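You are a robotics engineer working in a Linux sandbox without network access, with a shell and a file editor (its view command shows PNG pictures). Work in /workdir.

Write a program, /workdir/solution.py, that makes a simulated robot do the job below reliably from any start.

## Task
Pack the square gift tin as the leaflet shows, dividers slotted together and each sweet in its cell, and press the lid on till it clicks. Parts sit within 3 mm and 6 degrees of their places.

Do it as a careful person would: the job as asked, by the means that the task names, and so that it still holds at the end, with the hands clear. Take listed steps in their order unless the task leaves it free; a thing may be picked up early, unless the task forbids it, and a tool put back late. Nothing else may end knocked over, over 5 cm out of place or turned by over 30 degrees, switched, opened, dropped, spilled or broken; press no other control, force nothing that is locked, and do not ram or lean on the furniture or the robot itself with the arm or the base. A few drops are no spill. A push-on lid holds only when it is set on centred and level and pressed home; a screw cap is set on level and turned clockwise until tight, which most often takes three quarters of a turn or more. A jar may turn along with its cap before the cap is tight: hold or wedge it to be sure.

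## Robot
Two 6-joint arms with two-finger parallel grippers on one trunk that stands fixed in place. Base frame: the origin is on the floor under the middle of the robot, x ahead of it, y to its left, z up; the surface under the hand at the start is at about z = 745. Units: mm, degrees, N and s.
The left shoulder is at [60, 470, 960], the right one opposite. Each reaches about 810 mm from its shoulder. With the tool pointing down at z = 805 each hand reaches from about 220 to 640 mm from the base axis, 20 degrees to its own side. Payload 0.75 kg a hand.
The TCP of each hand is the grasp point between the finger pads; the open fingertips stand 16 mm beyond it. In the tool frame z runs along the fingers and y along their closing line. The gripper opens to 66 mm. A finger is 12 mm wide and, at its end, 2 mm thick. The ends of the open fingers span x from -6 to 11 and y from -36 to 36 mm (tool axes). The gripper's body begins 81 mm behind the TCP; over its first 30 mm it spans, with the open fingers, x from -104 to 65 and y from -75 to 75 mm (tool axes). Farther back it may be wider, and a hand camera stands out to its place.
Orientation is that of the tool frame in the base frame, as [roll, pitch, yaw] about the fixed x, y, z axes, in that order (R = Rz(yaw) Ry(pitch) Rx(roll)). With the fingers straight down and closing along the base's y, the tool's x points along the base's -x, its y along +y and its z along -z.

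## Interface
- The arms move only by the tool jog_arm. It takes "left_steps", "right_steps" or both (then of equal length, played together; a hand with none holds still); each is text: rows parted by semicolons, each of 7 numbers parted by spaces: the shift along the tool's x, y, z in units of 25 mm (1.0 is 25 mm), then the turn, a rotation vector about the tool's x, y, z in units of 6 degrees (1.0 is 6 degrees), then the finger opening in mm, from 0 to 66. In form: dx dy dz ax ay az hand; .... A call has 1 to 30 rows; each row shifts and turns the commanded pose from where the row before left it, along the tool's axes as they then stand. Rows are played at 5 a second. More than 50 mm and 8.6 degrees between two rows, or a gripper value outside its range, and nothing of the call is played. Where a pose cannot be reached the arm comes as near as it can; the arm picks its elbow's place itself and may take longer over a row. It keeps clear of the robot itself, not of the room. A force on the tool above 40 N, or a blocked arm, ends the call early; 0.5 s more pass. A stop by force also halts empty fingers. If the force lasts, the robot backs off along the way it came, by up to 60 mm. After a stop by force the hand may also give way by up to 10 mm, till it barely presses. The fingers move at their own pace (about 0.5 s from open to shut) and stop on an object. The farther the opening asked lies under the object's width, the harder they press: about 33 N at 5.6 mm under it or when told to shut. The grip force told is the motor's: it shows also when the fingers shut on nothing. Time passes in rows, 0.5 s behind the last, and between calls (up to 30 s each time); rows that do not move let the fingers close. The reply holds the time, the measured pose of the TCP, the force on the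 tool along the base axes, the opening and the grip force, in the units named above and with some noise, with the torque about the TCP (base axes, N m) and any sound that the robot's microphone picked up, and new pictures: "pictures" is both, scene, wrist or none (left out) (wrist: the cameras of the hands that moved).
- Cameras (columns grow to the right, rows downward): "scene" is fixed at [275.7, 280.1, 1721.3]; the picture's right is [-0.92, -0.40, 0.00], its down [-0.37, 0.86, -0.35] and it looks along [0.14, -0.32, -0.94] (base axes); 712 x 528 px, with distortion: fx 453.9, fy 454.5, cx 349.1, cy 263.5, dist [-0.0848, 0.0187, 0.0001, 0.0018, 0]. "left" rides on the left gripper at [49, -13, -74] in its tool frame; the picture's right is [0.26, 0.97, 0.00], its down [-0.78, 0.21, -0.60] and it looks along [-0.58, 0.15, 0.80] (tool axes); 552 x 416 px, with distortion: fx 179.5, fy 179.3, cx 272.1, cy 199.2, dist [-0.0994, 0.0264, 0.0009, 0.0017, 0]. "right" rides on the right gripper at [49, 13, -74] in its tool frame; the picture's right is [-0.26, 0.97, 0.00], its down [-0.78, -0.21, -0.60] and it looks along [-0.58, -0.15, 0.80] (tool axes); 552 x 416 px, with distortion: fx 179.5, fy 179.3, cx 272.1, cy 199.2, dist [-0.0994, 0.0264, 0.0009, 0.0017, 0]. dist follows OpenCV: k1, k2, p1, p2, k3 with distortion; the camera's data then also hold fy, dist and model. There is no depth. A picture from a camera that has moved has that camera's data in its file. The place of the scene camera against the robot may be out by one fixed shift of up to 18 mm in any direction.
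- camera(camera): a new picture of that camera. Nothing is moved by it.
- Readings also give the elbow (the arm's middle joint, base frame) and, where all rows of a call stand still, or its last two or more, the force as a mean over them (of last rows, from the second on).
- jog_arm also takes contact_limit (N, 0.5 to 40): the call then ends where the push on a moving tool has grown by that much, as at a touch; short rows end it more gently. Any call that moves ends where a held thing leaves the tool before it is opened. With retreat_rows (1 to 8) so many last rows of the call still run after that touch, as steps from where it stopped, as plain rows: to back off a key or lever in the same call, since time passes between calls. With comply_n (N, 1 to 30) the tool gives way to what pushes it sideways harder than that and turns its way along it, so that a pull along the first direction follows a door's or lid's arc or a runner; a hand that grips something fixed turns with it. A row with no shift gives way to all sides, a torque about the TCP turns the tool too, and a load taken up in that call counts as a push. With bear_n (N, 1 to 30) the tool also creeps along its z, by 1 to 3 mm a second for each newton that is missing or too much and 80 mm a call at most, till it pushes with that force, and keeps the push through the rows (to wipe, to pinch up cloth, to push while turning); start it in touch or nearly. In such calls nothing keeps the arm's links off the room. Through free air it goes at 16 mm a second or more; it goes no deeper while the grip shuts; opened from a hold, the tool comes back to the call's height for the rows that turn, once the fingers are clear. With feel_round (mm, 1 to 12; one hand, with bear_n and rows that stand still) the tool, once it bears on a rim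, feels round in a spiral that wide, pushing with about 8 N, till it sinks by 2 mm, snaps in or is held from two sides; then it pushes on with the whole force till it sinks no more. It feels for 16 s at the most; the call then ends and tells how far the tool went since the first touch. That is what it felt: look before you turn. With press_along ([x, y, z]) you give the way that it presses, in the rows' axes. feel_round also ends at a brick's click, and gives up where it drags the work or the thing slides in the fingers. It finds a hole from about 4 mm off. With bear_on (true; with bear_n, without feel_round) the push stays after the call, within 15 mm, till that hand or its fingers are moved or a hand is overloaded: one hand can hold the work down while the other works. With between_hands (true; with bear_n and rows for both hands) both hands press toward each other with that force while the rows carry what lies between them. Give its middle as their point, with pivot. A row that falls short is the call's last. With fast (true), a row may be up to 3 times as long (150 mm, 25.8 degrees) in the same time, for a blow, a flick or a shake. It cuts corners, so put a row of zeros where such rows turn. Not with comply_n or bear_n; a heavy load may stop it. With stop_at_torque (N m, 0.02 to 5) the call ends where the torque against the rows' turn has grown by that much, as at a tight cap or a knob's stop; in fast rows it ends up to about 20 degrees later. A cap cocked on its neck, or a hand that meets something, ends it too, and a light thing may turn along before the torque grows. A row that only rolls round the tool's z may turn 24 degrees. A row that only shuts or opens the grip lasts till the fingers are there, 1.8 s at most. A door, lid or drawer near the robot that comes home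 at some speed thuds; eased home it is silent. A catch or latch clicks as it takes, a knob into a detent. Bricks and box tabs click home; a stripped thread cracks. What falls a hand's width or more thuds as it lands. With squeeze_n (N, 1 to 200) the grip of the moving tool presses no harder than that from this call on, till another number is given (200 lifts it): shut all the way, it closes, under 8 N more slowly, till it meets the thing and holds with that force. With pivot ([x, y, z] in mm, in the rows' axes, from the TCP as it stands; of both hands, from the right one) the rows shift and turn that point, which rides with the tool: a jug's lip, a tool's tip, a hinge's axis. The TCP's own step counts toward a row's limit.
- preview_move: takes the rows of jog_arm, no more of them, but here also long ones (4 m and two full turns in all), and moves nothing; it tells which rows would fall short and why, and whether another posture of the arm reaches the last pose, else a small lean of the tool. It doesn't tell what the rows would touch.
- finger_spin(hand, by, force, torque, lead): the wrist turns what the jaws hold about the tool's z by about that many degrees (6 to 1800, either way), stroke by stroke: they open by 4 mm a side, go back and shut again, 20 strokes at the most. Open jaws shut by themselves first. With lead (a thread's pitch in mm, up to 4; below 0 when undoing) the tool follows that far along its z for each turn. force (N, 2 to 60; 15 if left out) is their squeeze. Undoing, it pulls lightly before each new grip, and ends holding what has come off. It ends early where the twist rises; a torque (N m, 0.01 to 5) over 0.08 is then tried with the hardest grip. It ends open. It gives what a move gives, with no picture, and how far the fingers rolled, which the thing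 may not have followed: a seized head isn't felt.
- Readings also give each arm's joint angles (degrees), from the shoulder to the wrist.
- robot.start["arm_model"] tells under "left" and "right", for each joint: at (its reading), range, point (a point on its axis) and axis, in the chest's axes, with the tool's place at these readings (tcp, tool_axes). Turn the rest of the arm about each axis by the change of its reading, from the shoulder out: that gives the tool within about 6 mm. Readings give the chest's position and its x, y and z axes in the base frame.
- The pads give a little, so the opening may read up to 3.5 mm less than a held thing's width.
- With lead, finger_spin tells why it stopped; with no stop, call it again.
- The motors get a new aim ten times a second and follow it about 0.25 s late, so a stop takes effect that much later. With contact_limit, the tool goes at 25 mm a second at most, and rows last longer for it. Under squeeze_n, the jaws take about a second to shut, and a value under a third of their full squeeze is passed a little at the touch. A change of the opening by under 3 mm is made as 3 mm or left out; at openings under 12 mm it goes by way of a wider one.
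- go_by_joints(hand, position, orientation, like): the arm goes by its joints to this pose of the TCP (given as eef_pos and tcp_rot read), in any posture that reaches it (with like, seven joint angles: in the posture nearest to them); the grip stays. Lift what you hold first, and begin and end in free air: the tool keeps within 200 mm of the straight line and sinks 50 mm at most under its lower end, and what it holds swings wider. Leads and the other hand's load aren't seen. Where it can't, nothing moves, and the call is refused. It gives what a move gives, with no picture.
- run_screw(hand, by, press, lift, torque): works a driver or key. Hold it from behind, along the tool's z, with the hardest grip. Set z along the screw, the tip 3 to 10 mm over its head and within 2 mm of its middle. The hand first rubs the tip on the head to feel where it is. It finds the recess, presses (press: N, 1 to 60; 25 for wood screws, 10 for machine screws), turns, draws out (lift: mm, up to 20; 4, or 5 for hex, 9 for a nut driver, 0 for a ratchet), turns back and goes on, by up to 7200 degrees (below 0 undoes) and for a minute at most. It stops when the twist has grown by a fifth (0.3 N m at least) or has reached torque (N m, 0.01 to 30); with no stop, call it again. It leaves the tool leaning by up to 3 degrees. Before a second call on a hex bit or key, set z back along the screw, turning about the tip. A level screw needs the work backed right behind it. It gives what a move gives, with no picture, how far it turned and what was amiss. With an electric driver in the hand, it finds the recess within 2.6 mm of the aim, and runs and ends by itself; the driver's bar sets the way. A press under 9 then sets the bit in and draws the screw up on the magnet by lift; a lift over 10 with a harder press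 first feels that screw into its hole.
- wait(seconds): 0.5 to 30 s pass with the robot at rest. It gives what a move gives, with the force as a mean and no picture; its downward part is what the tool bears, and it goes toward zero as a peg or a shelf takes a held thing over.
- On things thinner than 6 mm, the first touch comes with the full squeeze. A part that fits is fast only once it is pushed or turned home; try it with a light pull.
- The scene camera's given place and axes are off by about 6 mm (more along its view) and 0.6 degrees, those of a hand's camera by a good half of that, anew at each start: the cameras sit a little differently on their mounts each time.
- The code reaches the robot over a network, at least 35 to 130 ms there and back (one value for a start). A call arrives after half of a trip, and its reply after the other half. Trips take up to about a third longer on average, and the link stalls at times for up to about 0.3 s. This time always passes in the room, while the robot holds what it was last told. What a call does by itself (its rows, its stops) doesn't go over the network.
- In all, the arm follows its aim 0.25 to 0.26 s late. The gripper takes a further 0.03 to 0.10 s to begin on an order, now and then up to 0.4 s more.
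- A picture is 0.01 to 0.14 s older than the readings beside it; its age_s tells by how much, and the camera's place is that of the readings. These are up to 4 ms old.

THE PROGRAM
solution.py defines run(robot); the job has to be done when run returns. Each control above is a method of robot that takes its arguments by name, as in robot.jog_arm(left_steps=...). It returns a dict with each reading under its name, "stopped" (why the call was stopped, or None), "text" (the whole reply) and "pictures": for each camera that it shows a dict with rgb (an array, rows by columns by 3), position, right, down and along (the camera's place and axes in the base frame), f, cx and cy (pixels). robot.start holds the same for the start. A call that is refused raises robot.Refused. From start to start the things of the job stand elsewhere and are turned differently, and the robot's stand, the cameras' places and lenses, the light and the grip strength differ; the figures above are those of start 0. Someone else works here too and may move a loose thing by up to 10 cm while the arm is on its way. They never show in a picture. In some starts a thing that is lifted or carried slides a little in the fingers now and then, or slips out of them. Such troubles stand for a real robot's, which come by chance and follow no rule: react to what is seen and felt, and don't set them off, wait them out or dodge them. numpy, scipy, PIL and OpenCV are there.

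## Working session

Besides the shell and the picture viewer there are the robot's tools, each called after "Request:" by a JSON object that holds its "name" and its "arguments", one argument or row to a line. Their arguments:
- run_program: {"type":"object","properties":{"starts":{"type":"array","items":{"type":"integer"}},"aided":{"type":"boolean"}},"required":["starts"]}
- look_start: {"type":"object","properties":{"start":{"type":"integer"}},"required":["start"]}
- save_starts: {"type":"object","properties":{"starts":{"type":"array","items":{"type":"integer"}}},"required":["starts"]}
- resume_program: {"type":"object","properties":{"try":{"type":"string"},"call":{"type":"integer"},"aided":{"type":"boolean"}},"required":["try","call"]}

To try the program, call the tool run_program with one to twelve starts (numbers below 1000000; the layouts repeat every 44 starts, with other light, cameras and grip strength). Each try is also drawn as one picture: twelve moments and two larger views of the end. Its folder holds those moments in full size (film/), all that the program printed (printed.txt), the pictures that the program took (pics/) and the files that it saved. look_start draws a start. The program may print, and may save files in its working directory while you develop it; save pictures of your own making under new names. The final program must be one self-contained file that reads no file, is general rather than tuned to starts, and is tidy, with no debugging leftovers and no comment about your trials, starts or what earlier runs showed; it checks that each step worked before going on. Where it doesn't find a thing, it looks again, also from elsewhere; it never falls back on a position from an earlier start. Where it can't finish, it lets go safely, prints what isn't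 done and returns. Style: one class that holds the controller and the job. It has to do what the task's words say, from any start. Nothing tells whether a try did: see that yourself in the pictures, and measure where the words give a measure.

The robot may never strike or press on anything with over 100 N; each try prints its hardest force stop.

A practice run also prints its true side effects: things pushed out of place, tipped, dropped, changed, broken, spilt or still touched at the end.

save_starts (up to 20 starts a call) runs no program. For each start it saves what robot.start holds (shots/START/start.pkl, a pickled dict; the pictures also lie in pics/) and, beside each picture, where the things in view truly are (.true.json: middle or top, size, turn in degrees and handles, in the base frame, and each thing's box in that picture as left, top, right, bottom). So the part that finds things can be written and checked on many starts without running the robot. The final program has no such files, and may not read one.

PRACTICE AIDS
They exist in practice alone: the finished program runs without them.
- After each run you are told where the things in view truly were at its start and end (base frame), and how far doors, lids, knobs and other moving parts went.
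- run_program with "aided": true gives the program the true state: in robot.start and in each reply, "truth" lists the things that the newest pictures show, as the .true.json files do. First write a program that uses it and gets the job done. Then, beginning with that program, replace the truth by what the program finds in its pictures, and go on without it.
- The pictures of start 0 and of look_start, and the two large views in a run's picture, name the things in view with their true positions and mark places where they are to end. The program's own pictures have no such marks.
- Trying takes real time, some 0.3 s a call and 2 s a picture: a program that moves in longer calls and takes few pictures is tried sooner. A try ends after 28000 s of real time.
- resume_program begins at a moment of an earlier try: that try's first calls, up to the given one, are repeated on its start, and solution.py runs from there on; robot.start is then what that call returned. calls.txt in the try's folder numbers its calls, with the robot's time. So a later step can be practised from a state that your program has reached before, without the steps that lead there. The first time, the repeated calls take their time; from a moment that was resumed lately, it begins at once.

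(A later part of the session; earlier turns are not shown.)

```bash
cd /workdir && cat src/c_plan.py src/d_ctl.py
```

```text
# ---------------------------------------------------------------------------------- planning

# How each thing is held: height of the hold over its foot, how far the fingertips reach beyond
# the hold, its width there, and the squeeze (soft food dents from 7 N on).
HOLDS = {"tin": SimpleNamespace(height=38.0, depth=0.0, width=2.5, squeeze=200),
         "lid": SimpleNamespace(height=36.0, depth=9.0, width=27.0, squeeze=200),
         "card": SimpleNamespace(height=14.0, depth=0.0, width=2.4, squeeze=200),
         "blondie": SimpleNamespace(height=9.5, depth=0.0, width=32.0, squeeze=3),
         "fudge": SimpleNamespace(height=12.5, depth=0.0, width=29.0, squeeze=3),
         "snowball": SimpleNamespace(height=16.0, depth=4.0, width=32.0, squeeze=3)}
LET_GO = 5.0                        # by so much the fingers open in a cell
HOVER = TABLE + TIN_TOP + 16.0      # a carried thing's foot stays this high
FINGER_ENDS = corners((-1.3, 8.9, 0, 0.6, 15.7)), corners((-15.9, 17, 4.1, 19.1, -25))
HAND_BODY = corners((-28, 28, -75, 75, -81), (-104, 65, -26, 26, -81), (45, 60, -25, 25, -68),
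                    (-112, 40, -26, 26, -145), (-45, 45, -45, 45, -220))
HAND = np.r_[HAND_BODY, corners((-6, 11, -20, 20, 16))]
DIRECTIONS = np.array([(turn("z", around) @ turn("y", slant))[:3, 2]
                       for around in range(0, 360, 15) for slant in range(30, 151, 20)])


def clearance(points, others):
    """The width of the gap between two convex clouds of points."""
    return ((points @ DIRECTIONS.T).min(0) - (others @ DIRECTIONS.T).max(0)).max()


def reachable(side, pose):
    wrist = pose[:3, 3] - WRIST * pose[:3, 2]
    if not 230 < np.linalg.norm(wrist - shoulder(side)) < REACH or pose[0, 3] < 245:
        return False
    q = joints_for(side, pose)
    return abs(q[3]) < 95 and 16 < q[4] < 118 and abs(q[5]) < 155


def within_reach(side, pose, bend=22):
    """The pose, leaned outward about the fingertips as far as it takes to keep the elbow so far bent."""
    tip = carry(pose, TIP)
    pivot = shift(*tip) @ turn("z", bearing(side, tip))
    for lean in range(0, 40, 2):
        leaned = pivot @ turn("y", -lean) @ inverse(pivot) @ pose
        if joints_for(side, leaned)[2] > bend:
            break
    return leaned


def lookout(side, x, y, way):
    """A tool pose whose camera sees that spot of the table from so far, clear of the fingers."""
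    outward = bearing(side, (x, y))
    for lean in range(-4, 60, 4):
        pose = shift(x, y, TABLE) @ turn("z", outward) @ turn("y", 180 - lean) @ shift(0.14 * way - 49, 0, 74 - way)
        pose = shift(z=max(0, CLEAR - carry(pose, TIP)[2])) @ pose
        if reachable(side, pose):
            return pose
    return None


def viewpoints(side, camera, mount, things, other=None):
    """Tool poses from which the shut hand's camera measures these things well, best first.

    Each thing is (kind, pose, doubt, solids that hide it, solids that look like it). The poses
    keep clear of the leaflet and of the other hand, if that is given as a cloud of points.
    """
    random = np.random.default_rng(1)
    middle = things[0][1][:3, 3] * (1, 1, 0) + (0, 0, TABLE + TIN_TOP)
    found = []
    for _ in range(9000):
        swing, lean, spin, way, across, up = random.uniform((-70, 0, -150, 160, -42, 12), (70, 44, 150, 330, 42, 40))
        tool = turn("z", bearing(side, middle) + swing) @ turn("y", 180 - lean) @ turn("z", spin)
        sight = tool @ mount @ turn("x", up) @ turn("y", across)
        tool = shift(*middle - carry(sight, (0, 0, way))) @ tool
        hand = carry(tool, HAND)
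        if hand[:, 2].min() < CLEAR or hand[:, 0].max() > max(590, middle[0] + 130) or not reachable(side, tool):
            continue
        if other is not None and (clearance(hand, other) < 45 or SIGN[side] * (hand - other.mean(0))[:, 1].mean() < 60):
            continue
        view = SimpleNamespace(**{**vars(camera), "pose": tool @ mount, "hands": gripper(tool, 0)})
        worth = 0.0
        for kind, pose, doubt, solids, alike in things:
            edges = visible_edges(view, kind, pose, solids, alike)
            motion = np.concatenate([np.zeros((1, 6))] + [part.motion for part in edges])
            worth += np.linalg.slogdet(motion.T @ motion + np.diag(1 / np.square(doubt)))[1] + 2 * math.log(len(motion))
        found.append((worth, tool))
        if len(found) == 300:
            break
    return [tool for _, tool in sorted(found, key=lambda item: -item[0])]


def varied(side, poses, count, known):
    """Picks the poses whose joint angles differ most from each other and from the known ones."""
    joints = np.array([joints_for(side, pose) for pose in poses])
    weights, chosen, known = (2, 1, 1, 1, 1, 0.5), [], list(known)
    for _ in range(count):
        index = distance.cdist(joints * weights, np.array(known) * weights).min(1).argmax() if known else 0
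        known.append(joints[index])
        chosen.append(poses[index])
    return chosen


def finger_room(tool, gap):
    """Least distance of the fingers from the rim and from the dividers round their cell, in the tin's frame."""
    cell = CELL * np.round(carry(tool, TIP) / CELL)
    low, high = (np.concatenate([carry(frame, end) for frame in finger_frames(tool, gap)]) for end in FINGER_ENDS)
    at_rim, at_dividers = (low + (high - low) * ((z - low[:, 2:]) / (high - low)[:, 2:])
                           for z in (TIN_TOP, TIN_FLOOR + SIZE["card"][2]))
    return min(TIN_IN - np.abs(at_rim[:, :2]).max(), SLOT - 1.2 - np.abs(at_dividers - cell)[:, :2].max())


def grips(kind):
    """Ways to hold a thing: a cost, and the tool's pose in the thing's frame."""
    hold = HOLDS[kind]
    spots = {"tin": [((x / 40) ** 2, shift(x, y)) for x in (-50, -25, 0, 25, 50) for y in (-91.2, 91.2)],
             "lid": [(0, turn("z", yaw)) for yaw in range(0, 90, 15)],
             "card": [(0, shift()), (15, shift(-48))]}.get(kind, [(0, shift())])
    for (cost, spot), lean in itertools.product(spots, range(-20, 41 if kind == "lid" else 33, 4)):
        yield cost + (lean / 10) ** 2, spot @ shift(z=hold.height) @ pointing_down(0, lean) @ shift(z=hold.depth)


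def in_cell(kind, pose, tin):
    return kind in SWEETS and np.abs(carry(inverse(tin), pose[:3, 3])[:2]).max() < TIN_IN


def stances(kind, pose, tin):
    """The turns in which a symmetric thing may be taken or put; in a cell it may be tipped off the wall."""
    rolls = (0, -4, 4, -7, 7) if in_cell(kind, pose, tin) and apart(pose, tin) > SLOT else (0,)
    return [SimpleNamespace(angle=angle, cost=(roll / 6) ** 2, pose=turn("z", angle) @ tipped(kind, roll))
            for angle in range(0, 360, PERIOD[kind]) for roll in rolls]


def tipped(kind, roll):
    return shift(z=SIZE[kind][1] / 2 * abs(math.sin(math.radians(roll)))) @ turn("x", roll)


def strain(side, kind, pose, grip, tin):
    """What it costs a hand to hold a thing at this pose, infinite where it cannot."""
    tool = pose @ grip
    if not (reachable(side, tool) and reachable(side, shift(z=max(20, HOVER - pose[2, 3])) @ tool)):
        return math.inf
    near_tin = apart(pose, tin) < 230 and kind != "lid"
    if carry(tool, HAND_BODY)[:, 2].min() < TABLE + (TIN_TOP + 4 if near_tin else 30):
        return math.inf
    q = joints_for(side, tool)
    cost = (q[5] / 110) ** 4 + (q[3] / 70) ** 2 + 4 * (30 / q[2]) ** 3 + 8 / q[4]
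    if in_cell(kind, pose, tin):
        room = finger_room(inverse(tin) @ tool, HOLDS[kind].width + LET_GO)
        cost += math.inf if room < -2.5 else 0.8 * max(0, 3 - room) ** 2
    return cost


def plan(side, kind, source, target, tin):
    """The easiest way for a hand to take a thing from one pose to another; its cost is infinite if there is none.

    The tin has to end in the very heading asked for, and the fudge should, for its pecan's sake.
    """
    takes, puts = stances(kind, source, tin), stances(kind, target, tin)
    change = np.subtract.outer([take.angle for take in takes], [put.angle for put in puts])
    fine = np.where(change % {"tin": 360, "fudge": 180}.get(kind, 1), math.inf if kind == "tin" else 10, 0)
    best = SimpleNamespace(cost=math.inf)
    for cost, grip in sorted(grips(kind), key=lambda item: item[0]):
        if cost > best.cost:
            break
        first = [take.cost + strain(side, kind, source @ take.pose, grip, tin) for take in takes]
        if min(first) == math.inf:
            continue
        last = [put.cost + strain(side, kind, target @ put.pose, grip, tin) for put in puts]
        costs = cost + np.add.outer(first, last) + fine
        if costs.min() < best.cost:
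            i, j = np.unravel_index(costs.argmin(), costs.shape)
            best = SimpleNamespace(side=side, cost=costs.min(), grip=grip, take=takes[i].pose, put=puts[j].pose)
    return best


def route(kind, source, place, tin, empty_cells):
    """The first leg of the easiest way to a place in the tin: direct, or to an empty cell for the other hand."""
    ways = [SimpleNamespace(**vars(plan(side, kind, source, tin @ place, tin)), stop=place) for side in OTHER]
    for cell in empty_cells if min(way.cost for way in ways) > 18 else []:
        way = SimpleNamespace(**vars(plan(RIGHT, kind, source, tin @ cell, tin)), stop=cell)
        way.cost += 6 + plan(LEFT, kind, tin @ cell, tin @ place, tin).cost
        ways.append(way)
    return min(ways, key=lambda way: way.cost)


def border(pose, length, width):
    """Points all round a rectangle."""
    x, y = np.linspace(-length / 2, length / 2, 20), np.linspace(-width / 2, width / 2, 20)
    return carry(pose, [(a, b, 0) for a, b in [*itertools.product(x, y[[0, -1]]), *itertools.product(x[[0, -1]], y)]])


def tin_spots(tin, obstacles, edge_x):
    """Free spots to slide the tin to, those that serve both arms best first."""
    def overhang(pose):
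        return edge_x - carry(pose, corners((-TIN_OUT, TIN_OUT, -TIN_OUT, TIN_OUT, 0)))[:, 0].min()

    def room(pose):
        sides = np.abs(carry(inverse(pose), obstacles)[:, :2]).max(1).min(initial=500) - TIN_OUT
        off_leaflet = 0.5 * (tin[0, 3] - pose[0, 3]) + 8 - 0.3 * abs(pose[1, 3] - tin[1, 3])
        return np.array([sides - 14, pose[0, 3] - edge_x - 72, off_leaflet])

    def cost(pose):
        left, right = (math.hypot(*(pose[:3, 3] - shoulder(side))[:2]) for side in (LEFT, RIGHT))
        return ((max(0, left - 560) / 16) ** 2 + (max(0, right - 520) / 36) ** 2 + max(0, overhang(pose) + 5) / 8
                + (wrap(yaw_of(pose), 90) / 20) ** 2 + apart(pose, tin) / 150)

    square_up = -wrap(yaw_of(tin), 90)
    spots = [shift(x, y) @ level(tin, TABLE) @ turn("z", square_up * part)
             for x in range(-260, 1, 10) for y in range(-200, 201, 10) for part in (0, 0.5, 0.8, 1)]
    needed = np.minimum(room(tin) - 1, 0)
    for spot in sorted(spots, key=cost):
        if all(np.all(room(blend(tin, spot, part)) >= needed) for part in np.linspace(1, 0.1, 10)):
            yield spot


def explain(sightings, mounts):
    """The joint offsets, camera mounts and places of the tin that agree best with all sightings.

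    A sighting holds what one hand's camera saw of its own fingers (stay None) or of the tin during
    one of its stays at one place.
    """
    places = {seen.stay: level(seen.pose, TABLE) for seen in sightings if seen.stay is not None}
    doubt = np.array([1, 1, 1, 2.5, 2.5, 2.5, 3.5, 3.5, 3.5, 0.35, 0.35, 0.35])

    def model(x):
        hands = dict(zip(mounts, x[:24].reshape(2, 12) * doubt))
        return SimpleNamespace(offset={side: part[:6] for side, part in hands.items()},
                               mount={side: mounts[side] @ twist(part[6:]) for side, part in hands.items()},
                               tin={stay: places[stay] @ shift(a, b) @ turn("z", c)
                                    for stay, (a, b, c) in zip(places, x[24:].reshape(-1, 3))})

    def errors(x):
        now, parts = model(x), [x[:24], x[24:] / 100]
        for seen in sightings:
            pose = now.mount[seen.side] @ seen.from_camera
            if seen.stay is not None:
                pose = inverse(now.tin[seen.stay]) @ tool_pose(seen.side, seen.joints + now.offset[seen.side]) @ pose
            parts.append(seen.weight @ untwist(pose))
        return np.concatenate(parts)

    solution = least_squares(errors, np.zeros(24 + 3 * len(places)), method="lm", ftol=1e-4)
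    return model(solution.x), 2 * solution.cost


# ----------------------------------------------------------------------------------- the job

# The leaflet's steps: what goes in, and its places in the tin.
LEAFLET = [("card", [shift(0, y, TIN_FLOOR) for y in (SLOT, -SLOT)]),
           ("card", [shift(x, 0, TIN_FLOOR) @ turn("z", 90) for x in (SLOT, -SLOT)]),
           ("blondie", [shift(z=TIN_FLOOR)]),
           ("blondie", [shift(z=TIN_FLOOR + SIZE["blondie"][2])]),
           ("fudge", [shift(x, y, TIN_FLOOR) for x in (CELL, -CELL) for y in (CELL, -CELL)]),
           ("snowball", [shift(x, y, TIN_FLOOR) for x, y in ((CELL, 0), (0, CELL), (-CELL, 0), (0, -CELL))]),
           ("lid", [shift(z=LID_HOME)])]
STEPS = [(kind, place) for kind, places in LEAFLET for place in places]

# Spots (x, y, distance) from which each hand looks over its half of the table.
SURVEY = {LEFT: [(400, 300, 330), (620, 300, 380), (420, 170, 280), (420, 440, 280), (620, 120, 340), (700, 450, 340)],
          RIGHT: [(470, -250, 360), (400, -170, 280), (540, -170, 280), (540, -340, 280), (400, -340, 280)]}


class TinPacker:
    """Drives both arms, keeps track of the things on the table and does the job."""

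    def __init__(self, robot):
        self.robot, self.reply = robot, robot.start
        self.arms = {}
        for side in (LEFT, RIGHT):
            read, camera = self.read(side), make_view(robot.camera(camera=side)["pictures"][side])
            mount = inverse(read) @ camera.pose
            self.arms[side] = SimpleNamespace(aim=read, goal=read, lost_aim=True, opening=min(self.gap(side), 66),
                                              trim=np.zeros(6), offset=np.zeros(6), camera=camera,
                                              given_mount=mount, mount=mount, load=None, hold=None, source=None)
        self.sightings, self.misfit, self.stay = [], 0.0, 0
        self.tin, self.tin_lost, self.spot, self.tray, self.edge = None, True, None, None, 240.0
        self.loose, self.packed, self.way = [], [], None
        self.heard = ""

    # ------------------------------------------------------------------------------ the arms

    def read(self, side):
        pose = shift(*self.reply[side + "_eef_pos"])
        pose[:3, :3] = Rotation.from_euler("xyz", self.reply[side + "_tcp_rot"], degrees=True).as_matrix()
        return pose

    def gap(self, side):
        return float(self.reply[side + "_finger_gap"])

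    def joints(self, side):
        return joints_for(side, self.read(side)) + self.arms[side].offset

    def tool(self, side):
        """Where the tool truly is, as far as the calibration knows."""
        return tool_pose(side, self.joints(side))

    def command(self, side, q, lead=0.0):
        """The pose to ask for so that the arm comes to rest at the true joint angles q."""
        arm = self.arms[side]
        return tool_pose(side, q - arm.offset - sag(q) + arm.trim + lead)

    def jump(self, side, pose):
        """Goes to a pose in free air by an absolute order, after which the arm's aim is known."""
        arm = self.arms[side]
        aim = self.command(side, joints_for(side, pose))
        angles = Rotation.from_matrix(aim[:3, :3]).as_euler("xyz", degrees=True)
        self.reply = self.robot.go_by_joints(hand=side, position=aim[:3, 3].tolist(), orientation=angles.tolist())
        arm.aim, arm.goal, arm.lost_aim = aim, pose, False

    def play(self, side, aims, **options):
        """Plays commanded poses as rows; raises if the robot ends the call early."""
        arm = self.arms[side]
        for first in range(0, len(aims), 30):
            rows = []
            for aim in aims[first:first + 30]:
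                step = untwist(inverse(arm.aim) @ aim) / (25, 25, 25, 6, 6, 6)
                rows.append(" ".join(f"{value:.5f}" for value in (*step, arm.opening)))
                arm.aim = aim
            self.reply = self.robot.jog_arm(**{side + "_steps": "; ".join(rows)}, **options)
            self.heard += str(self.reply.get("heard", ""))
            reason = self.reply["stopped"] or next((key for key in self.reply if "out of reach" in key), None)
            if reason:
                arm.aim, arm.goal, arm.lost_aim = self.command(side, self.joints(side)), self.tool(side), True
                raise RuntimeError(f"the {side} arm stopped: {reason}")

    def move(self, side, pose, step=20.0, straight=True, learn=0.12):
        """Moves the fingertips along a line (or by the joints, at an even height), leading the friction."""
        arm = self.arms[side]
        start, end = self.joints(side), joints_for(side, pose)
        if end[2] < 12:
            raise RuntimeError(f"the {side} arm does not reach that far")
        first, last = carry(self.tool(side), TIP), carry(pose, TIP)
        for count in itertools.count(1):
            path = [tool_pose(side, q) for q in np.linspace(start, end, count + 1)]
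            path = [shift(*(tip - carry(way, TIP)) * (straight, straight, 1)) @ way
                    for way, tip in zip(path, np.linspace(first, last, count + 1))]
            steps = np.array([untwist(inverse(a) @ b) for a, b in zip(path, path[1:])]).reshape(-1, 2, 3)
            if np.all(np.linalg.norm(steps, axis=2) < (step, min(6.0, step / 3))) or count > 150:
                break
        path = [joints_for(side, way) for way in path]
        aims, lead = [], np.zeros(6)
        for before, q in zip(path, path[1:]):
            lead = np.clip(lead + 8 * (q - before), -friction(q), friction(q))
            aims.append(self.command(side, q, lead))
        slack = np.linalg.norm(untwist(inverse(arm.aim) @ aims[0]).reshape(2, 3), axis=1)
        parts = math.ceil(max(slack / (48, 8.4)))
        aims = [blend(arm.aim, aims[0], k / parts) for k in range(1, parts)] + aims
        self.play(side, aims + [aims[-1]] * 2 + [self.command(side, end)])
        arm.goal = pose
        arm.trim = np.clip(arm.trim + learn * np.clip(end - self.joints(side), -1, 1), -2, 2)

    def miss(self, side):
        """How far the fingertips are from their goal, along the base axes."""
        return carry(self.tool(side), TIP) - carry(self.arms[side].goal, TIP)

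    def settle(self, side, pose, within=1.0, step=20.0):
        """Moves to a pose and corrects until the fingertips are there."""
        for attempt in range(8):
            self.move(side, pose, step, learn=0.3 if attempt else 0.12)
            if np.linalg.norm(self.miss(side) * (1, 1, 0.5)) < within + 0.06 * attempt:
                return

    def travel(self, side, pose):
        """Goes to a pose over everything on the table."""
        here = self.tool(side)
        rise, drop = (CLEAR - carry(end, TIP)[2] for end in (here, pose))
        if rise > 5:
            self.move(side, within_reach(side, shift(z=rise) @ here))
        if self.arms[side].lost_aim:
            self.jump(side, self.tool(side))
        self.move(side, within_reach(side, shift(z=drop) @ pose) if drop > 5 else pose, 36, straight=False)
        if drop > 5:
            self.move(side, pose)

    def set_fingers(self, side, opening):
        """Opens or shuts the fingers, no harder than what they hold can bear."""
        arm = self.arms[side]
        if opening != arm.opening:
            arm.opening = float(np.clip(opening, 0, 66))
            squeeze = HOLDS[arm.load].squeeze if arm.load else 200
            self.play(side, [arm.aim] * (3 if squeeze == 200 else 7), squeeze_n=squeeze)

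    def look(self, camera):
        """A new picture, placed by the calibration and with the hands marked as things in the way."""
        view = make_view(self.robot.camera(camera=camera)["pictures"][camera])
        if camera in self.arms:
            view.side, view.joints, view.tool = camera, joints_for(camera, self.read(camera)), self.tool(camera)
            view.pose = view.tool @ self.arms[camera].mount
        view.hands = [solid for side in self.arms for solid in gripper(self.tool(side), self.gap(side))]
        return view
```

```bash
cd /workdir && cat src/e_see.py src/f_hand.py
```

```text
    # --------------------------------------------------------------------- finding the things

    def park(self, side):
        pose = shift(360, SIGN[side] * 430, 1000) @ pointing_down(-SIGN[side] * 30, 5)
        if np.linalg.norm((self.tool(side) - pose)[:3, 3]) > 30:
            self.travel(side, pose)

    def look_around(self, side, spots):
        """Pictures of one spot (x, y, distance) after another."""
        for spot in spots:
            pose = lookout(side, *spot)
            if pose is not None:
                self.park(OTHER[side])
                self.travel(side, pose)
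                yield self.look(side)

    def contents(self, tin, kinds=tuple(SIZE)):
        """What is in the tin, as solids."""
        return [placed(body(kind, 1.5), tin @ place) for kind, place in self.packed if kind in kinds]

    def carried(self):
        return [placed(body(arm.load, 2), self.tool(side) @ arm.hold) for side, arm in self.arms.items() if arm.load]

    def spot_tin(self, view):
        """Measures the tin in a picture that shows most of it: where it was last, or anywhere else."""
        def guesses():
            if self.tin is not None:
                yield self.tin
            for _, pose in find("tin", view, (280, 740, -300, 300), 2, self.carried()):
                yield pose if self.tin is None else turned_like(pose, self.tin, 90)

        for guess in guesses():
            seen = fit("tin", guess, [view], (8, 8, 6, 2.5, 2.5, 3), 14, self.contents(guess) + self.carried())
            if seen.count > 100 and seen.share > 0.74:
                return seen
        return None

    def find_tin(self, side):
        near = [] if self.tin is None else [(*self.tin[:2, 3], 330)]
        spots = near + [(470, 0, 400), (470, 120, 380), (470, -120, 380), (590, 0, 380), (380, 0, 340)]
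        overview = [self.look("scene")] if self.tin is None else []
        for view in itertools.chain(overview, self.look_around(side, spots)):
            seen = self.spot_tin(view)
            if seen:
                self.tin, self.tin_lost = level(seen.pose @ shift(z=TIN_TOP), TABLE), False
                return
        raise RuntimeError("the tin is not to be seen")

    def learn(self, view, seen, stays):
        """Adds a sighting to the calibration, under the first of these stays of the tin that explains it."""
        doubt = np.diag([0.35, 0.35, 0.35, 0.12, 0.12, 0.12] if stays[0] is not None else [0.1] * 3 + [0.3] * 3) ** 2
        weight = np.linalg.cholesky(inverse(inverse(seen.information + 1e-4 * np.eye(6)) + doubt)).T
        for stay in stays:
            sighting = SimpleNamespace(side=view.side, joints=view.joints, pose=seen.pose, stay=stay, weight=weight,
                                       from_camera=inverse(view.pose) @ seen.pose)
            model, misfit = explain(self.sightings + [sighting], {s: arm.given_mount for s, arm in self.arms.items()})
            if misfit < self.misfit + 45:
                self.sightings.append(sighting)
                self.misfit = misfit
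                for side, arm in self.arms.items():
                    arm.offset, arm.mount = model.offset[side], model.mount[side]
                if stay is not None:
                    self.stay, self.tin = stay, model.tin[stay]
                return True
        return False

    def find_fingers(self, side):
        """Finds how the camera sits on the hand, from the fingers in its picture."""
        self.set_fingers(side, SHOWN_GAP)
        for view in self.look_around(side, [(x, SIGN[side] * y, 330) for x, y in ((440, 300), (480, 200), (400, 100))]):
            view.hands = []
            seen = fit("fingers", view.tool, [view], (3.5, 3.5, 3.5, 0.4, 0.4, 0.4), 20)
            if seen.share > 0.8 and self.learn(view, seen, [None]):
                self.set_fingers(side, 0)
                return
        raise RuntimeError(f"the {side} camera does not show its fingers")

    def calibrate(self, side, count):
        """Sights the tin from several sides; gives the evidence that its x axis runs from guide to guide."""
        arm, evidence = self.arms[side], 0.0
        self.park(OTHER[side])
        for _ in range(4):
            good = viewpoints(side, arm.camera, arm.mount, [("tin", self.tin, (3, 3, 3, 2, 2, 2), [], [])])
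            known = [seen.joints for seen in self.sightings if seen.side == side and seen.stay == self.stay]
            for pose in varied(side, good[:len(good) // 3 + 1], count, known):
                self.travel(side, pose)
                view = self.look(side)
                seen = self.spot_tin(view)
                if seen and self.learn(view, seen, [self.stay, self.stay + 1]):
                    evidence += guide_evidence(view, seen.pose) - guide_evidence(view, seen.pose @ turn("z", 90))
                    count -= 1
            if count <= 1:
                return evidence
            self.find_tin(side)
        raise RuntimeError(f"the {side} camera cannot measure the tin")

    def surroundings(self, kind, pose):
        """The solids that may hide a thing at this pose, and those that look like it."""
        solids = [placed(wall, self.tin) for wall in TIN_WALLS]
        solids += self.contents(self.tin, [other for other in SIZE if other != kind])
        alike = self.contents(self.tin, [kind])
        if kind == "card":
            alike += [placed(body(kind, 1.5), thing.pose) for thing in self.stock(kind)
                      if not overlaps(kind, pose, thing.pose[:3, 3])]
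            if apart(pose, self.tin) > 120 and pose[2, 3] < TABLE + FOOT[kind] + 4:
                solids.append(placed(RACK, pose))
        return solids, alike

    def measure(self, kind, guess, views, spread, radius):
        """A thing's pose near the guess, or None if the pictures do not bear it out."""
        solids, alike = self.surroundings(kind, guess)
        seen = fit(kind, guess, views, spread, radius, solids, alike)
        if kind == "card" and spread[0] > 3:
            along = lengthwise(views, seen.pose, alike)
            if abs(along) > 6:
                seen = fit(kind, seen.pose @ shift(along), views, spread, radius, solids, alike)
        if kind == "fudge":
            across = fit(kind, guess @ turn("z", 90), views, np.take(spread, (1, 0, 2, 4, 3, 5)), radius, solids, alike)
            seen = max(seen, across, key=lambda result: result.count)
        count, share = (50, 0.6) if kind == "lid" else (12, 0.45)
        return seen if seen.count >= count and seen.share > share else None

    def take_stock(self, side, wanted, spots):
        """Looks from one spot after another until it has found the wanted number of each kind of thing."""
        self.loose = [thing for thing in self.loose if thing.kind not in wanted]
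        self.set_fingers(side, 0)
        tin = [placed(body("tin", 4), self.tin)]
        for view in self.look_around(side, spots):
            x, y, _ = carry(view.tool, (0, 0, view.tool[2, 3] - TABLE))
            span = view.pose[2, 3] - TABLE
            area = (max(self.edge + 10, x - span), min(860, x + span), y - span, y + span)
            for kind, count in wanted.items():
                for score, guess in find(kind, view, area, count + 1, tin):
                    seen = self.measure(kind, guess, [view], (8 if kind == "card" else 3, 3, 1, 0.3, 0.3, 4), 7)
                    if not seen:
                        continue
                    same = [t for t in self.loose if t.kind == kind and overlaps(kind, t.pose, seen.pose[:3, 3])]
                    if all(score * seen.share > thing.merit for thing in same):
                        self.loose = [thing for thing in self.loose if not any(thing is old for old in same)]
                        self.loose.append(SimpleNamespace(kind=kind, pose=level(seen.pose), merit=score * seen.share,
                                                          notched=notches(view, seen.pose) if kind == "card" else 0))
            self.loose.sort(key=lambda thing: -thing.merit)
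            if all(sum(thing.merit > LOOKS[kind][1] for thing in self.stock(kind)) >= count
                   for kind, count in wanted.items()):
                break
        self.loose = [thing for kind in SIZE for thing in self.stock(kind)[:wanted.get(kind)]]

    def stock(self, kind):
        return [thing for thing in self.loose if thing.kind == kind]

    def look_at_tin(self, *cameras):
        """Measures the tin near its last place; gives the pictures, each placed so that it agrees with the tin."""
        views = [self.look(camera) for camera in cameras]
        solids = self.contents(self.tin) + self.carried()
        seen = fit("tin", level(self.tin, TABLE), views, (4, 4, 0.4, 0.15, 0.15, 2), 15, solids)
        if seen.count < 30 or seen.share < 0.62:
            self.tin_lost = True
            raise RuntimeError("the tin is not where it was")
        self.tin = seen.pose
        for view in views[:2 * len(views) - 2]:
            alone = fit("tin", self.tin, [view], (0.7, 0.7, 0.5, 0.2, 0.2, 0.2), 4, solids)
            view.pose = self.tin @ inverse(alone.pose) @ view.pose
        return views

    def confirm(self, side, kind, pose):
        """Measures a thing that the hand is about to grip."""
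        if kind == "tin":
            self.look_at_tin(side)
            return turned_like(self.tin, pose, 90)
        seen = self.measure(kind, pose, [self.look(side)], (4, 4, 0.5, 0.2, 0.2, 3), 14)
        if not seen:
            raise RuntimeError(f"the {kind} is not where it was")
        return turned_like(level(seen.pose), pose, PERIOD[kind])

    def follow(self, side, spread, *watcher):
        """Measures the tin, unless the lid hides it, and how the held thing sits in the fingers; gives its pose."""
        arm, cameras = self.arms[side], (side, *watcher)
        self.check_hold(side)
        views = [self.look(camera) for camera in cameras] if arm.load == "lid" else self.look_at_tin(*cameras)
        guess = views[0].tool @ arm.hold
        seen = (self.measure(arm.load, guess, views, spread, 14)
                or self.measure(arm.load, guess, views, np.multiply(spread, 2.5), 36))
        if not seen:
            raise RuntimeError(f"the {arm.load} does not show in the fingers")
        pose = turned_like(seen.pose, guess, PERIOD[arm.load])
        arm.hold = inverse(views[0].tool) @ pose
        return pose

    # ------------------------------------------------------------------------------- handling

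    def holds(self, side):
        """Whether the fingers still stand as wide as their load; if not, its kind has to be looked for anew."""
        arm = self.arms[side]
        if arm.load and not max(0.4, HOLDS[arm.load].width - 9) < self.gap(side) < HOLDS[arm.load].width + 7:
            self.loose = [thing for thing in self.loose if thing.kind != arm.load]
            arm.load = None
        return bool(arm.load)

    def check_hold(self, side):
        kind = self.arms[side].load
        if not self.holds(side):
            raise RuntimeError(f"the {kind} is not in the fingers")

    def pick(self, way, kind, pose):
        """Grips a thing, looking at it on the way down."""
        side, arm, hold = way.side, self.arms[way.side], HOLDS[kind]
        top = (KNOB_TOP if kind == "lid" else SIZE[kind][2]) - hold.height + hold.depth

        def above(height):
            return shift(z=height) @ pose @ way.take @ way.grip

        self.park(OTHER[side])
        self.set_fingers(side, 48)
        self.travel(side, within_reach(side, above(top + (55 if kind == "card" else 36))))
        pose = self.confirm(side, kind, pose)
        self.set_fingers(side, hold.width + (LET_GO + 1 if in_cell(kind, pose, self.tin) else 16))
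        self.settle(side, above(top + 7), 1.5)
        pose = self.confirm(side, kind, pose)
        self.settle(side, above(0), 1.0, 10)
        arm.load, arm.source = kind, pose @ way.take
        self.set_fingers(side, 0)
        arm.hold = inverse(self.tool(side)) @ arm.source
        arm.hold[1, 3] = inverse(way.grip)[1, 3]
        self.check_hold(side)

    def holding(self, side, pose, height=0.0):
        """The tool pose that puts the held thing so high above this pose in the tin."""
        return within_reach(side, self.tin @ shift(z=height) @ pose @ inverse(self.arms[side].hold), 14)

    def lift(self, side):
        """Raises the fingertips, and what they hold, over the tin's rim."""
        arm, here = self.arms[side], self.tool(side)
        rise = HOVER - ((here @ arm.hold)[2, 3] if arm.load else carry(here, TIP)[2])
        if rise > 4:
            self.move(side, within_reach(side, shift(z=rise) @ here), 10)

    def bring(self, side, target):
        """Lifts the held thing and carries it over its place in the tin, first drawing it back from the leaflet."""
        self.lift(side)
        self.check_hold(side)
        over = self.holding(side, target, HOVER - TABLE - target[2, 3])
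        if self.tool(side)[0, 3] > over[0, 3] + 150:
            self.move(side, shift(-110) @ self.tool(side))
        self.move(side, over, 24, straight=False)

    def release(self, side, more):
        """Opens the fingers by so much and draws them up."""
        self.set_fingers(side, self.gap(side) + more)
        self.arms[side].load = None
        self.lift(side)

    def watch(self, way, kind, doubt, heights):
        """Takes the free hand to where its camera sees a thing at these heights over its place in the tin."""
        side, arm = OTHER[way.side], self.arms[OTHER[way.side]]
        target, things = self.tin @ way.stop @ way.put, []
        for height in heights:
            pose = shift(z=height) @ target
            solids, alike = self.surroundings(kind, pose)
            things.append((kind, pose, doubt, solids + gripper(pose @ way.grip, HOLDS[kind].width), alike))
        things.append(("tin", self.tin, (3, 3, 0.3, 0.1, 0.1, 2),
                       gripper(things[0][1] @ way.grip, HOLDS[kind].width) + [placed(body(kind), things[0][1])], []))
        x, y, z = SIZE[kind]
        other = np.r_[carry(way.grip, HAND), corners((-x / 2, x / 2, -y / 2, y / 2, z))]
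        swept = [carry(level(target, z) @ turn("y", tilt), other) for z in (target[2, 3], HOVER) for tilt in (-5, 5)]
        poses = viewpoints(side, arm.camera, arm.mount, things, np.concatenate(swept))
        if not poses:
            raise RuntimeError("there is no place to watch from")
        self.set_fingers(side, 0)
        self.travel(side, poses[0])

    def offset(self, kind, place, pose):
        """The twist by which a thing is off its place in the tin."""
        return untwist(inverse(self.tin @ place) @ turned_like(pose, self.tin @ place, PERIOD[kind]))

    def enter_card(self, way):
        """Gets a divider past the rim. It is barely shorter than the tin is wide, so one end goes in
        first and keeps pushing the wall while the other end follows."""
        side, watcher, target = way.side, OTHER[way.side], way.stop @ way.put
        end = -1 if way.grip[0, 2] >= 0 else 1

        def tilted(room, depth, tilt):
            corner = shift(end * (TIN_IN - room), 0, TIN_TOP - TIN_FLOOR - depth) @ turn("y", end * tilt)
            return self.holding(side, target @ corner @ shift(-end * SIZE["card"][0] / 2))

        self.bring(side, target @ shift(-7 * end))
        self.follow(side, (5, 1, 2, 3, 4, 1.5), watcher)
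        self.settle(side, tilted(8, 9, 7), 2, 8)
        before = self.tin @ target
        for room in (-2.5, -5.5, -8.5):
            self.move(side, tilted(room, 8, 5), 3, learn=0)
            self.look_at_tin(side)
            if end * (inverse(before) @ self.tin @ target)[0, 3] > 1.2:
                break
        pose = self.follow(side, (2, 1, 2, 2, 3, 1), watcher)
        self.arms[side].hold = self.arms[side].hold @ shift(-(inverse(self.tin @ target) @ pose)[0, 3])
        self.move(side, tilted(-4.5, 13, 1), 2, learn=0)

    def slot_card(self, way):
        """Lowers a divider into the guides, or into the slots of those that it crosses."""
        side, watcher, target = way.side, OTHER[way.side], way.stop @ way.put

        def off():
            return self.offset("card", target, self.follow(side, (1, 1, 2, 2, 3, 1), watcher))

        self.watch(way, "card", (4, 0.05, 2, 0.05, 4, 0.05), (50, 0))
        self.enter_card(way)
        for attempt in range(4):
            _, _, height, _, pitch, _ = off()
            if TIN_FLOOR + height + TIN_IN * abs(math.radians(pitch)) > TIN_TOP - 3:
                raise RuntimeError("the divider hangs on the rim")
            self.settle(side, self.holding(side, target, 34), 0.9, 4)
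            off()
            self.move(side, self.holding(side, target, 17), 3, learn=0)
            if off()[2] < 23:
                self.move(side, self.holding(side, target, -4 - attempt), 3, learn=0)
                if np.all(np.abs(off()) < (3, 2.5, 2.2, 5, 3, 1.5)):
                    self.move(side, shift(z=-2) @ self.tool(side), learn=0)
                    self.release(side, 12)
                    return
        raise RuntimeError("the divider has not gone home")

    def set_sweet(self, way):
        side, target = way.side, way.stop @ way.put
        self.park(OTHER[side])
        self.bring(side, target)
        self.follow(side, (3, 1, 2.5, 1.5, 3, 3))
        self.settle(side, self.holding(side, target, 42 - target[2, 3]), 2.5, 10)
        self.follow(side, (2, 1, 1.5, 1.5, 2, 3))
        self.settle(side, self.holding(side, target, 5), 2, 8)
        self.settle(side, self.holding(side, target, 0.8), 0.9, 3)
        self.release(side, LET_GO)

    def lay_lid(self, way):
        """Lays the lid over the rim, sliding it toward any side that stays up; gives the tool's pose there."""
        side, watcher, target, spread = way.side, OTHER[way.side], way.stop @ way.put, (3, 3, 4, 3, 3, 3)
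        self.watch(way, "lid", spread, (30,))
        self.look_at_tin(watcher)
        self.tin_lost = True
        self.bring(side, target)
        self.follow(side, spread)
        self.settle(side, self.holding(side, target, 21), 2)
        lid = self.follow(side, spread)
        seen = self.measure("lid", lid, [self.look(watcher)], (3, 3, 0.5, 0.2, 0.2, 1), 14)
        if seen:    # both cameras see the lid, which tells how far they disagree about the tin
            self.tin = level(lid @ inverse(seen.pose) @ self.tin, TABLE)
        seat = self.holding(side, target)
        self.settle(side, shift(z=17) @ seat, 0.8)
        for _ in range(4):
            self.move(side, shift(z=-2) @ seat, 3, learn=0)
            lid = self.follow(side, spread)
            if tilt_of(lid) < 1.6 and lid[2, 3] < TABLE + LID_HOME + 5:
                return seat
            seat = shift(*np.clip(-70 * lid[:2, 2], -3.5, 3.5)) @ seat
        raise RuntimeError("the lid does not go over the rim")

    def set_lid(self, way):
        """Sets the lid on centred and level, and presses harder and harder until it clicks."""
        side, self.heard = way.side, ""
        seat = self.lay_lid(way)
        inward = turn("z", bearing(side, seat[:3, 3]))
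        for depth in (18, 26, 34, 44, 54):
            self.move(side, shift(*carry(inward, (-0.35 * depth, 0, -depth))) @ seat, 3, learn=0)
            if "snap" in self.heard or "click" in self.heard:
                self.move(side, self.tool(side), learn=0)
                self.release(side, 20)
                return
        raise RuntimeError("the lid does not click")

    def put_back(self, side):
        """Sets what the hand holds down where it came from."""
        source = inverse(self.tin) @ self.arms[side].source
        self.park(OTHER[side])
        self.bring(side, source)
        self.settle(side, self.holding(side, source, 10), 0.8)
        self.move(side, self.holding(side, source), 3, learn=0)
        self.release(side, 10)
```

```bash
cd /workdir && cat src/g_job.py src/y_run.py src/z_dev.py
```

```text
    # -------------------------------------------------------------------------------- the job

    def free_hands(self):
        return [side for side in (RIGHT, LEFT) if not self.arms[side].load]

    def recover(self, trouble):
        """Gets the hands clear after something went wrong, and finds the tin again."""
        self.reply = self.robot.wait(seconds=1)
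        for side, arm in self.arms.items():
            if (not self.holds(side) or arm.load == "tin") and carry(self.tool(side), TIP)[2] < HOVER - 10:
                self.release(side, 4)
            self.lift(side)
        if self.tin_lost:
            self.find_tin(self.free_hands()[0])

    def persist(self, step, *arguments):
        """Does a step, and does it anew where something goes wrong."""
        trouble = None
        for _ in range(7):
            try:
                if trouble:
                    self.recover(trouble)
                return step(*arguments)
            except (RuntimeError, self.robot.Refused) as error:
                trouble = error
        raise trouble

    def survey(self, side, wanted):
        """Calibrates a hand and finds the things on its side of the table."""
        self.park(OTHER[side])
        if self.tin is None:
            self.park(side)
            self.find_tin(side)
        self.find_fingers(side)
        self.calibrate(side, 5)
        self.take_stock(side, wanted, SURVEY[side])

    def find_table_edge(self):
        self.edge = np.r_[self.obstacles(), border(self.tin, 186, 186)][:, 0].min()
        for view in self.look_around(LEFT, [(self.edge - 20, 0, 330)]):
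            self.edge = table_edge(view, self.edge)

    def find_guides(self):
        """Calibrates both hands where the tin is packed, and lays its x axis from guide to guide."""
        if sum(self.calibrate(side, 5) for side in (RIGHT, LEFT)) < 0:
            self.tin = self.tin @ turn("z", 90)

    def obstacles(self):
        points = [np.zeros((0, 3))] + [border(lid.pose, 194, 194) for lid in self.stock("lid")]
        points += [border(card.pose, 182, 24) for card in self.stock("card")]
        sweets = [thing.pose[:2, 3] for kind in ("fudge", "blondie") for thing in self.stock(kind)]
        if sweets:
            middle, size, angle = cv2.minAreaRect(np.float32(sweets))
            self.tray = shift(*middle, TABLE) @ turn("z", angle)
            points.append(border(self.tray, size[0] + 82, size[1] + 82))
        return np.concatenate(points)

    def draw_tin(self):
        """Slides the tin by its wall to the spot where it is packed, which is chosen the first time."""
        if self.spot is None:
            spots = itertools.islice(tin_spots(self.tin, self.obstacles(), self.edge), 20)
        else:
            spots = [turned_like(self.spot, self.tin, 90)]
        for spot in spots:
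            if apart(spot, self.tin) > (12 if self.spot is None else 25) or abs(yaw_of(inverse(spot) @ self.tin)) > 10:
                way = min((plan(side, "tin", self.tin, spot, self.tin) for side in self.free_hands()),
                          key=lambda way: way.cost)
                if way.cost == math.inf:
                    continue
                self.pick(way, "tin", self.tin)
                self.move(way.side, self.holding(way.side, inverse(self.tin) @ spot @ way.put), 8)
                self.tin, self.stay = spot, self.stay + 1
                self.release(way.side, 12)
                self.set_fingers(way.side, 0)
            self.spot = spot
            return

    def fetch(self, kind, place):
        """Picks up the next thing of a kind; dividers with their slots up come first, then what lies in the tin."""
        if not self.stock(kind):
            self.search(kind)
        cells = [cell for step, cell in self.to_do() if step == "snowball"]
        for thing in sorted(self.stock(kind), key=lambda thing: (-thing.notched, not in_cell(kind, thing.pose, self.tin),
                                                                 -apart(thing.pose, shift(*shoulder(RIGHT))))):
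            self.way = route(kind, thing.pose, place, self.tin, cells if kind in SWEETS else [])
            if self.way.cost < math.inf:
                others = [other for other in self.loose if other is not thing]
                self.loose = [other for other in others if other.kind != kind]
                self.pick(self.way, kind, thing.pose)
                self.loose = others
                return
        raise RuntimeError(f"no {kind} is within reach")

    def search(self, kind):
        """Looks for the things of a kind that are not packed yet: in the tin's free cells, then on the table."""
        side, found = RIGHT if kind in SWEETS else LEFT, []
        spots = SURVEY[side]
        if kind in SWEETS and self.tray is not None:
            spots = [(self.tray[0, 3] + x, self.tray[1, 3], 220) for x in (60, -30, 130)] + spots
        if kind in SWEETS:
            views = self.look_into_tin(side)
            for _, place in self.to_do()[:-1]:
                seen = self.measure(kind, self.tin @ place, views, (7, 7, 0.3, 0.3, 0.3, 20), 24)
                if seen and seen.share > 0.6 and not any(overlaps(kind, pose, seen.pose[:3, 3]) for pose in found):
                    found.append(seen.pose)
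        missing = sum(step == kind for step, _ in self.to_do()) - len(found)
        if missing > 0:
            self.take_stock(side, {kind: missing}, spots)
        self.loose += [SimpleNamespace(kind=kind, pose=pose, merit=1, notched=0) for pose in found]

    def look_into_tin(self, side):
        pose = lookout(side, *self.tin[:2, 3], 230)
        if pose is None:
            raise RuntimeError(f"the {side} camera cannot look into the tin")
        self.park(OTHER[side])
        self.set_fingers(side, 48)
        self.travel(side, pose)
        return self.look_at_tin(side)

    def judge(self, kind, place, pose, within):
        """Counts a sweet as packed if it sits so near its place, else as loose."""
        off = self.offset(kind, place, pose)
        if math.hypot(*off[:2]) < within and (kind == "snowball" or abs(off[5]) < 2 * within):
            self.packed.append((kind, place))
        else:
            self.loose.append(SimpleNamespace(kind=kind, pose=pose, merit=1, notched=0))

    def to_do(self):
        return [(kind, place) for kind, place in STEPS if not any(np.allclose(place, done) for _, done in self.packed)]

    def pack(self, kind, place):
        """Takes a thing to its place, and anew until it is seen to sit there."""
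        count = len(self.packed)
        for attempt in range(6):
            self.draw_tin()
            if len(self.free_hands()) == 2:
                self.fetch(kind, place)
            way = self.way
            if kind in SWEETS:
                self.set_sweet(way)
                guess = self.tin @ way.stop @ turn("z", yaw_of(way.put @ inverse(way.take)))
                seen = self.measure(kind, guess, self.look_at_tin(way.side), (3, 3, 0.3, 0.3, 0.3, 4), 14)
                if not seen:
                    self.loose = [thing for thing in self.loose if thing.kind != kind]
                    raise RuntimeError(f"the {kind} is not in its cell")
                self.judge(kind, place, seen.pose, 1.9 + 0.2 * attempt)
            else:
                (self.slot_card if kind == "card" else self.set_lid)(way)
                self.packed.append((kind, place))
            if len(self.packed) > count:
                return
        raise RuntimeError(f"the {kind} does not come to sit in its place")

    def review(self):
        """Looks whether the sweets round the stack are still in their places, before the lid hides them."""
        views = self.look_into_tin(RIGHT)
        for kind, place in STEPS[6:-1]:
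            self.packed = [entry for entry in self.packed if not np.allclose(entry[1], place)]
            seen = self.measure(kind, self.tin @ place, views, (3, 3, 0.3, 0.3, 0.3, 4), 14)
            self.judge(kind, place, seen.pose if seen else self.tin @ place, 2.7)

    def fill(self, steps):
        """Does what is left of these steps of the leaflet, the places farthest from the tray first."""
        for kind, places in steps:
            for place in sorted(places, key=lambda place: -np.linalg.norm((self.tin @ place)[:3, 3] - shoulder(RIGHT))):
                if any(place is left for _, left in self.to_do()):
                    self.persist(self.pack, kind, place)

    def withdraw(self):
        """Lets go of anything still held and takes both hands clear."""
        self.tin_lost = False
        for side in self.arms:
            if self.holds(side):
                self.put_back(side)
        for side in self.arms:
            self.park(side)

    def finish(self):
        self.fill(LEAFLET[:-1])
        self.persist(self.review)
        self.fill(LEAFLET)

    def run(self):
        try:
            self.persist(self.survey, RIGHT, {"fudge": 4, "blondie": 2})
            self.persist(self.survey, LEFT, {"card": 4, "lid": 1})
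            for step in (self.find_table_edge, self.draw_tin, self.find_guides):
                self.persist(step)
            self.finish()
            print("The tin is packed and its lid has clicked.")
        except (RuntimeError, self.robot.Refused) as trouble:
            print(f"Not done: {', '.join(kind for kind, _ in self.to_do())} ({trouble}).")
        try:
            self.persist(self.withdraw)
        except (RuntimeError, self.robot.Refused) as trouble:
            print(f"The hands are not clear ({trouble}).")


def run(robot):
    TinPacker(robot).run()


# ---- dev harness
import pickle, time, traceback, os
np.set_printoptions(suppress=True, linewidth=200, precision=2)
LOG = open("log.txt", "w")
def log(*a):
    print(*a, file=LOG, flush=True)
class Spy:
    def __init__(s, r): s.r = r; s.start = r.start; s.Refused = r.Refused; s.n = 0; s.truth = r.start.get("truth")
    def __getattr__(s, name):
        def f(**k):
            s.n += 1
            r = getattr(s.r, name)(**k)
            if r.get("truth"): s.truth = r["truth"]
            extra = {a: b for a, b in r.items() if a not in s.start and a != "truth" and name != "camera" and "mean" not in a and "allow a turn" not in a}
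            if extra or r.get("stopped"): log("   #%d" % s.n, name, str(extra)[:300], r.get("stopped") or "")
            return r
        return f
class Dev(TinPacker):
    views = []
    def look(s, camera):
        v = super().look(camera)
        d = dict(vars(v)); d["rgb"] = v.rgb.astype(np.uint8); d["truth"] = s.robot.truth; d["call"] = s.robot.n
        d["tag"] = "/".join(f.name for f in traceback.extract_stack()[-4:-1]); d["gap"] = s.gap(camera) if v.side else 0; d["fits"] = v.fits = []
        v.number = len(s.views); s.views.append(d); return v
    plays = []
    def play(s, side, aims, **k):
        q0 = joints_for(side, s.read(side)); a0 = joints_for(side, s.arms[side].aim); t0 = s.reply["time"]
        super().play(side, aims, **k)
        s.plays.append(dict(n=s.robot.n, side=side, q0=q0, a0=a0, aims=np.array([joints_for(side, a) for a in aims]), q1=joints_for(side, s.read(side)), load=s.arms[side].load, F=s.reply[side + "_wrist_force"], T=s.reply[side + "_wrist_torque"], dt=s.reply["time"] - t0))
    def move(s, side, pose, *a, **k):
        super().move(side, pose, *a, **k)
        log("      #%d move" % s.robot.n, side[0], carry(pose, TIP).round(1), "miss", s.miss(side).round(1), "trim", s.arms[side].trim, "F", s.reply[side + "_wrist_force"], "gap", s.gap(side))
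    def set_fingers(s, side, *a, **k):
        super().set_fingers(side, *a, **k); log("      #%d fingers" % s.robot.n, side[0], a, k, s.gap(side), s.reply[side + "_grip_force"])
    def learn(s, view, seen, stays):
        m = s.misfit; ok = super().learn(view, seen, stays); a = s.arms[view.side]
        log("   learn", view.side, ok, "stay", s.stay, "+%.1f" % (s.misfit - m), a.offset, untwist(inverse(a.given_mount) @ a.mount)); return ok
    def calibrate(s, *a):
        r = super().calibrate(*a); log("  calibrated", a, "guides %.1f" % r, s.tin[:3, 3], "%.1f" % yaw_of(s.tin)); return r
    def take_stock(s, *a):
        super().take_stock(*a); log("  stock", [(t.kind, t.pose[:2, 3].round().tolist(), round(yaw_of(t.pose)), round(float(t.merit), 2)) for t in s.loose if t.kind in a[1]])
    def draw_tin(s):
        t = s.tin; super().draw_tin()
        if t is not s.tin: log("  drew tin", t[:2, 3], "%.1f" % yaw_of(t), "->", s.tin[:2, 3], "%.1f" % yaw_of(s.tin), "edge", s.edge)
    def snap(s, tag):
        n = s.robot.n + getattr(s, "base", 0); log("SNAP", n, tag, "t %.0f" % s.reply["time"])
        pickle.dump({k: v for k, v in vars(s).items() if k not in ("robot", "reply")}, open("snap%d.pkl" % n, "wb"))
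    def restore(s, run, n):
        vars(s).update(pickle.load(open("/workdir/runs/%s/snap%d.pkl" % (run, n), "rb"))); s.base = n
    def pack(s, kind, place):
        s.snap((kind, place[:3, 3])); super().pack(kind, place)
    def recover(s, trouble):
        log("TROUBLE", trouble); print("#%d" % s.robot.n, str(trouble).replace("; the commanded pose is now the measured one", "")); super().recover(trouble)
    def follow(s, side, *a):
        p = super().follow(side, *a); r = inverse(s.tin) @ p
        log("   follow", s.arms[side].load, "in tin", r[:3, 3], Rotation.from_matrix(r[:3, :3]).as_euler("xyz", degrees=True), "tip", carry(inverse(s.arms[side].hold), TIP)); return p
    def offset(s, kind, place, pose):
        r = super().offset(kind, place, pose); log("  OFFSET", kind, place[:3, 3], r); return r
    def pick(s, r, kind, pose):
        log("  PICK", r.side, kind, pose[:2, 3].round(), getattr(r, "stop", pose)[:2, 3].round(), "cost %.1f lean %.0f roll %.0f %.0f" % (r.cost, -np.degrees(np.arcsin(r.grip[2, 0])), np.degrees(np.arcsin(r.take[2, 1])), np.degrees(np.arcsin(r.put[2, 1]))), "yaw %.0f turn %.0f" % (yaw_of(pose @ r.take), yaw_of(r.put @ inverse(r.take))))
        super().pick(r, kind, pose)
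_fit = fit
def fit(kind, guess, views, *a, **k):
    r = _fit(kind, guess, views, *a, **k)
    log("    fit", kind, [v.number for v in views], "at", r.pose[:3, 3].round(1), "%.1f" % yaw_of(r.pose), "d", untwist(inverse(guess) @ r.pose).round(1), "n %d %.2f" % (r.count, r.share))
    for v in views: v.fits.append((kind, inverse(v.pose) @ r.pose, inverse(v.pose) @ guess))
    return r
def run(robot):
    t = time.time(); job = Dev(Spy(robot))
    try: main(job)
    except Exception: traceback.print_exc(); log(traceback.format_exc())
    finally:
        pickle.dump(job.views, open("views.pkl", "wb")); pickle.dump(job.plays, open("plays.pkl", "wb"))
        print("calls", job.robot.n, "sim %.0f real %.0f" % (job.reply["time"], time.time() - t))
def main(job): job.run()
```

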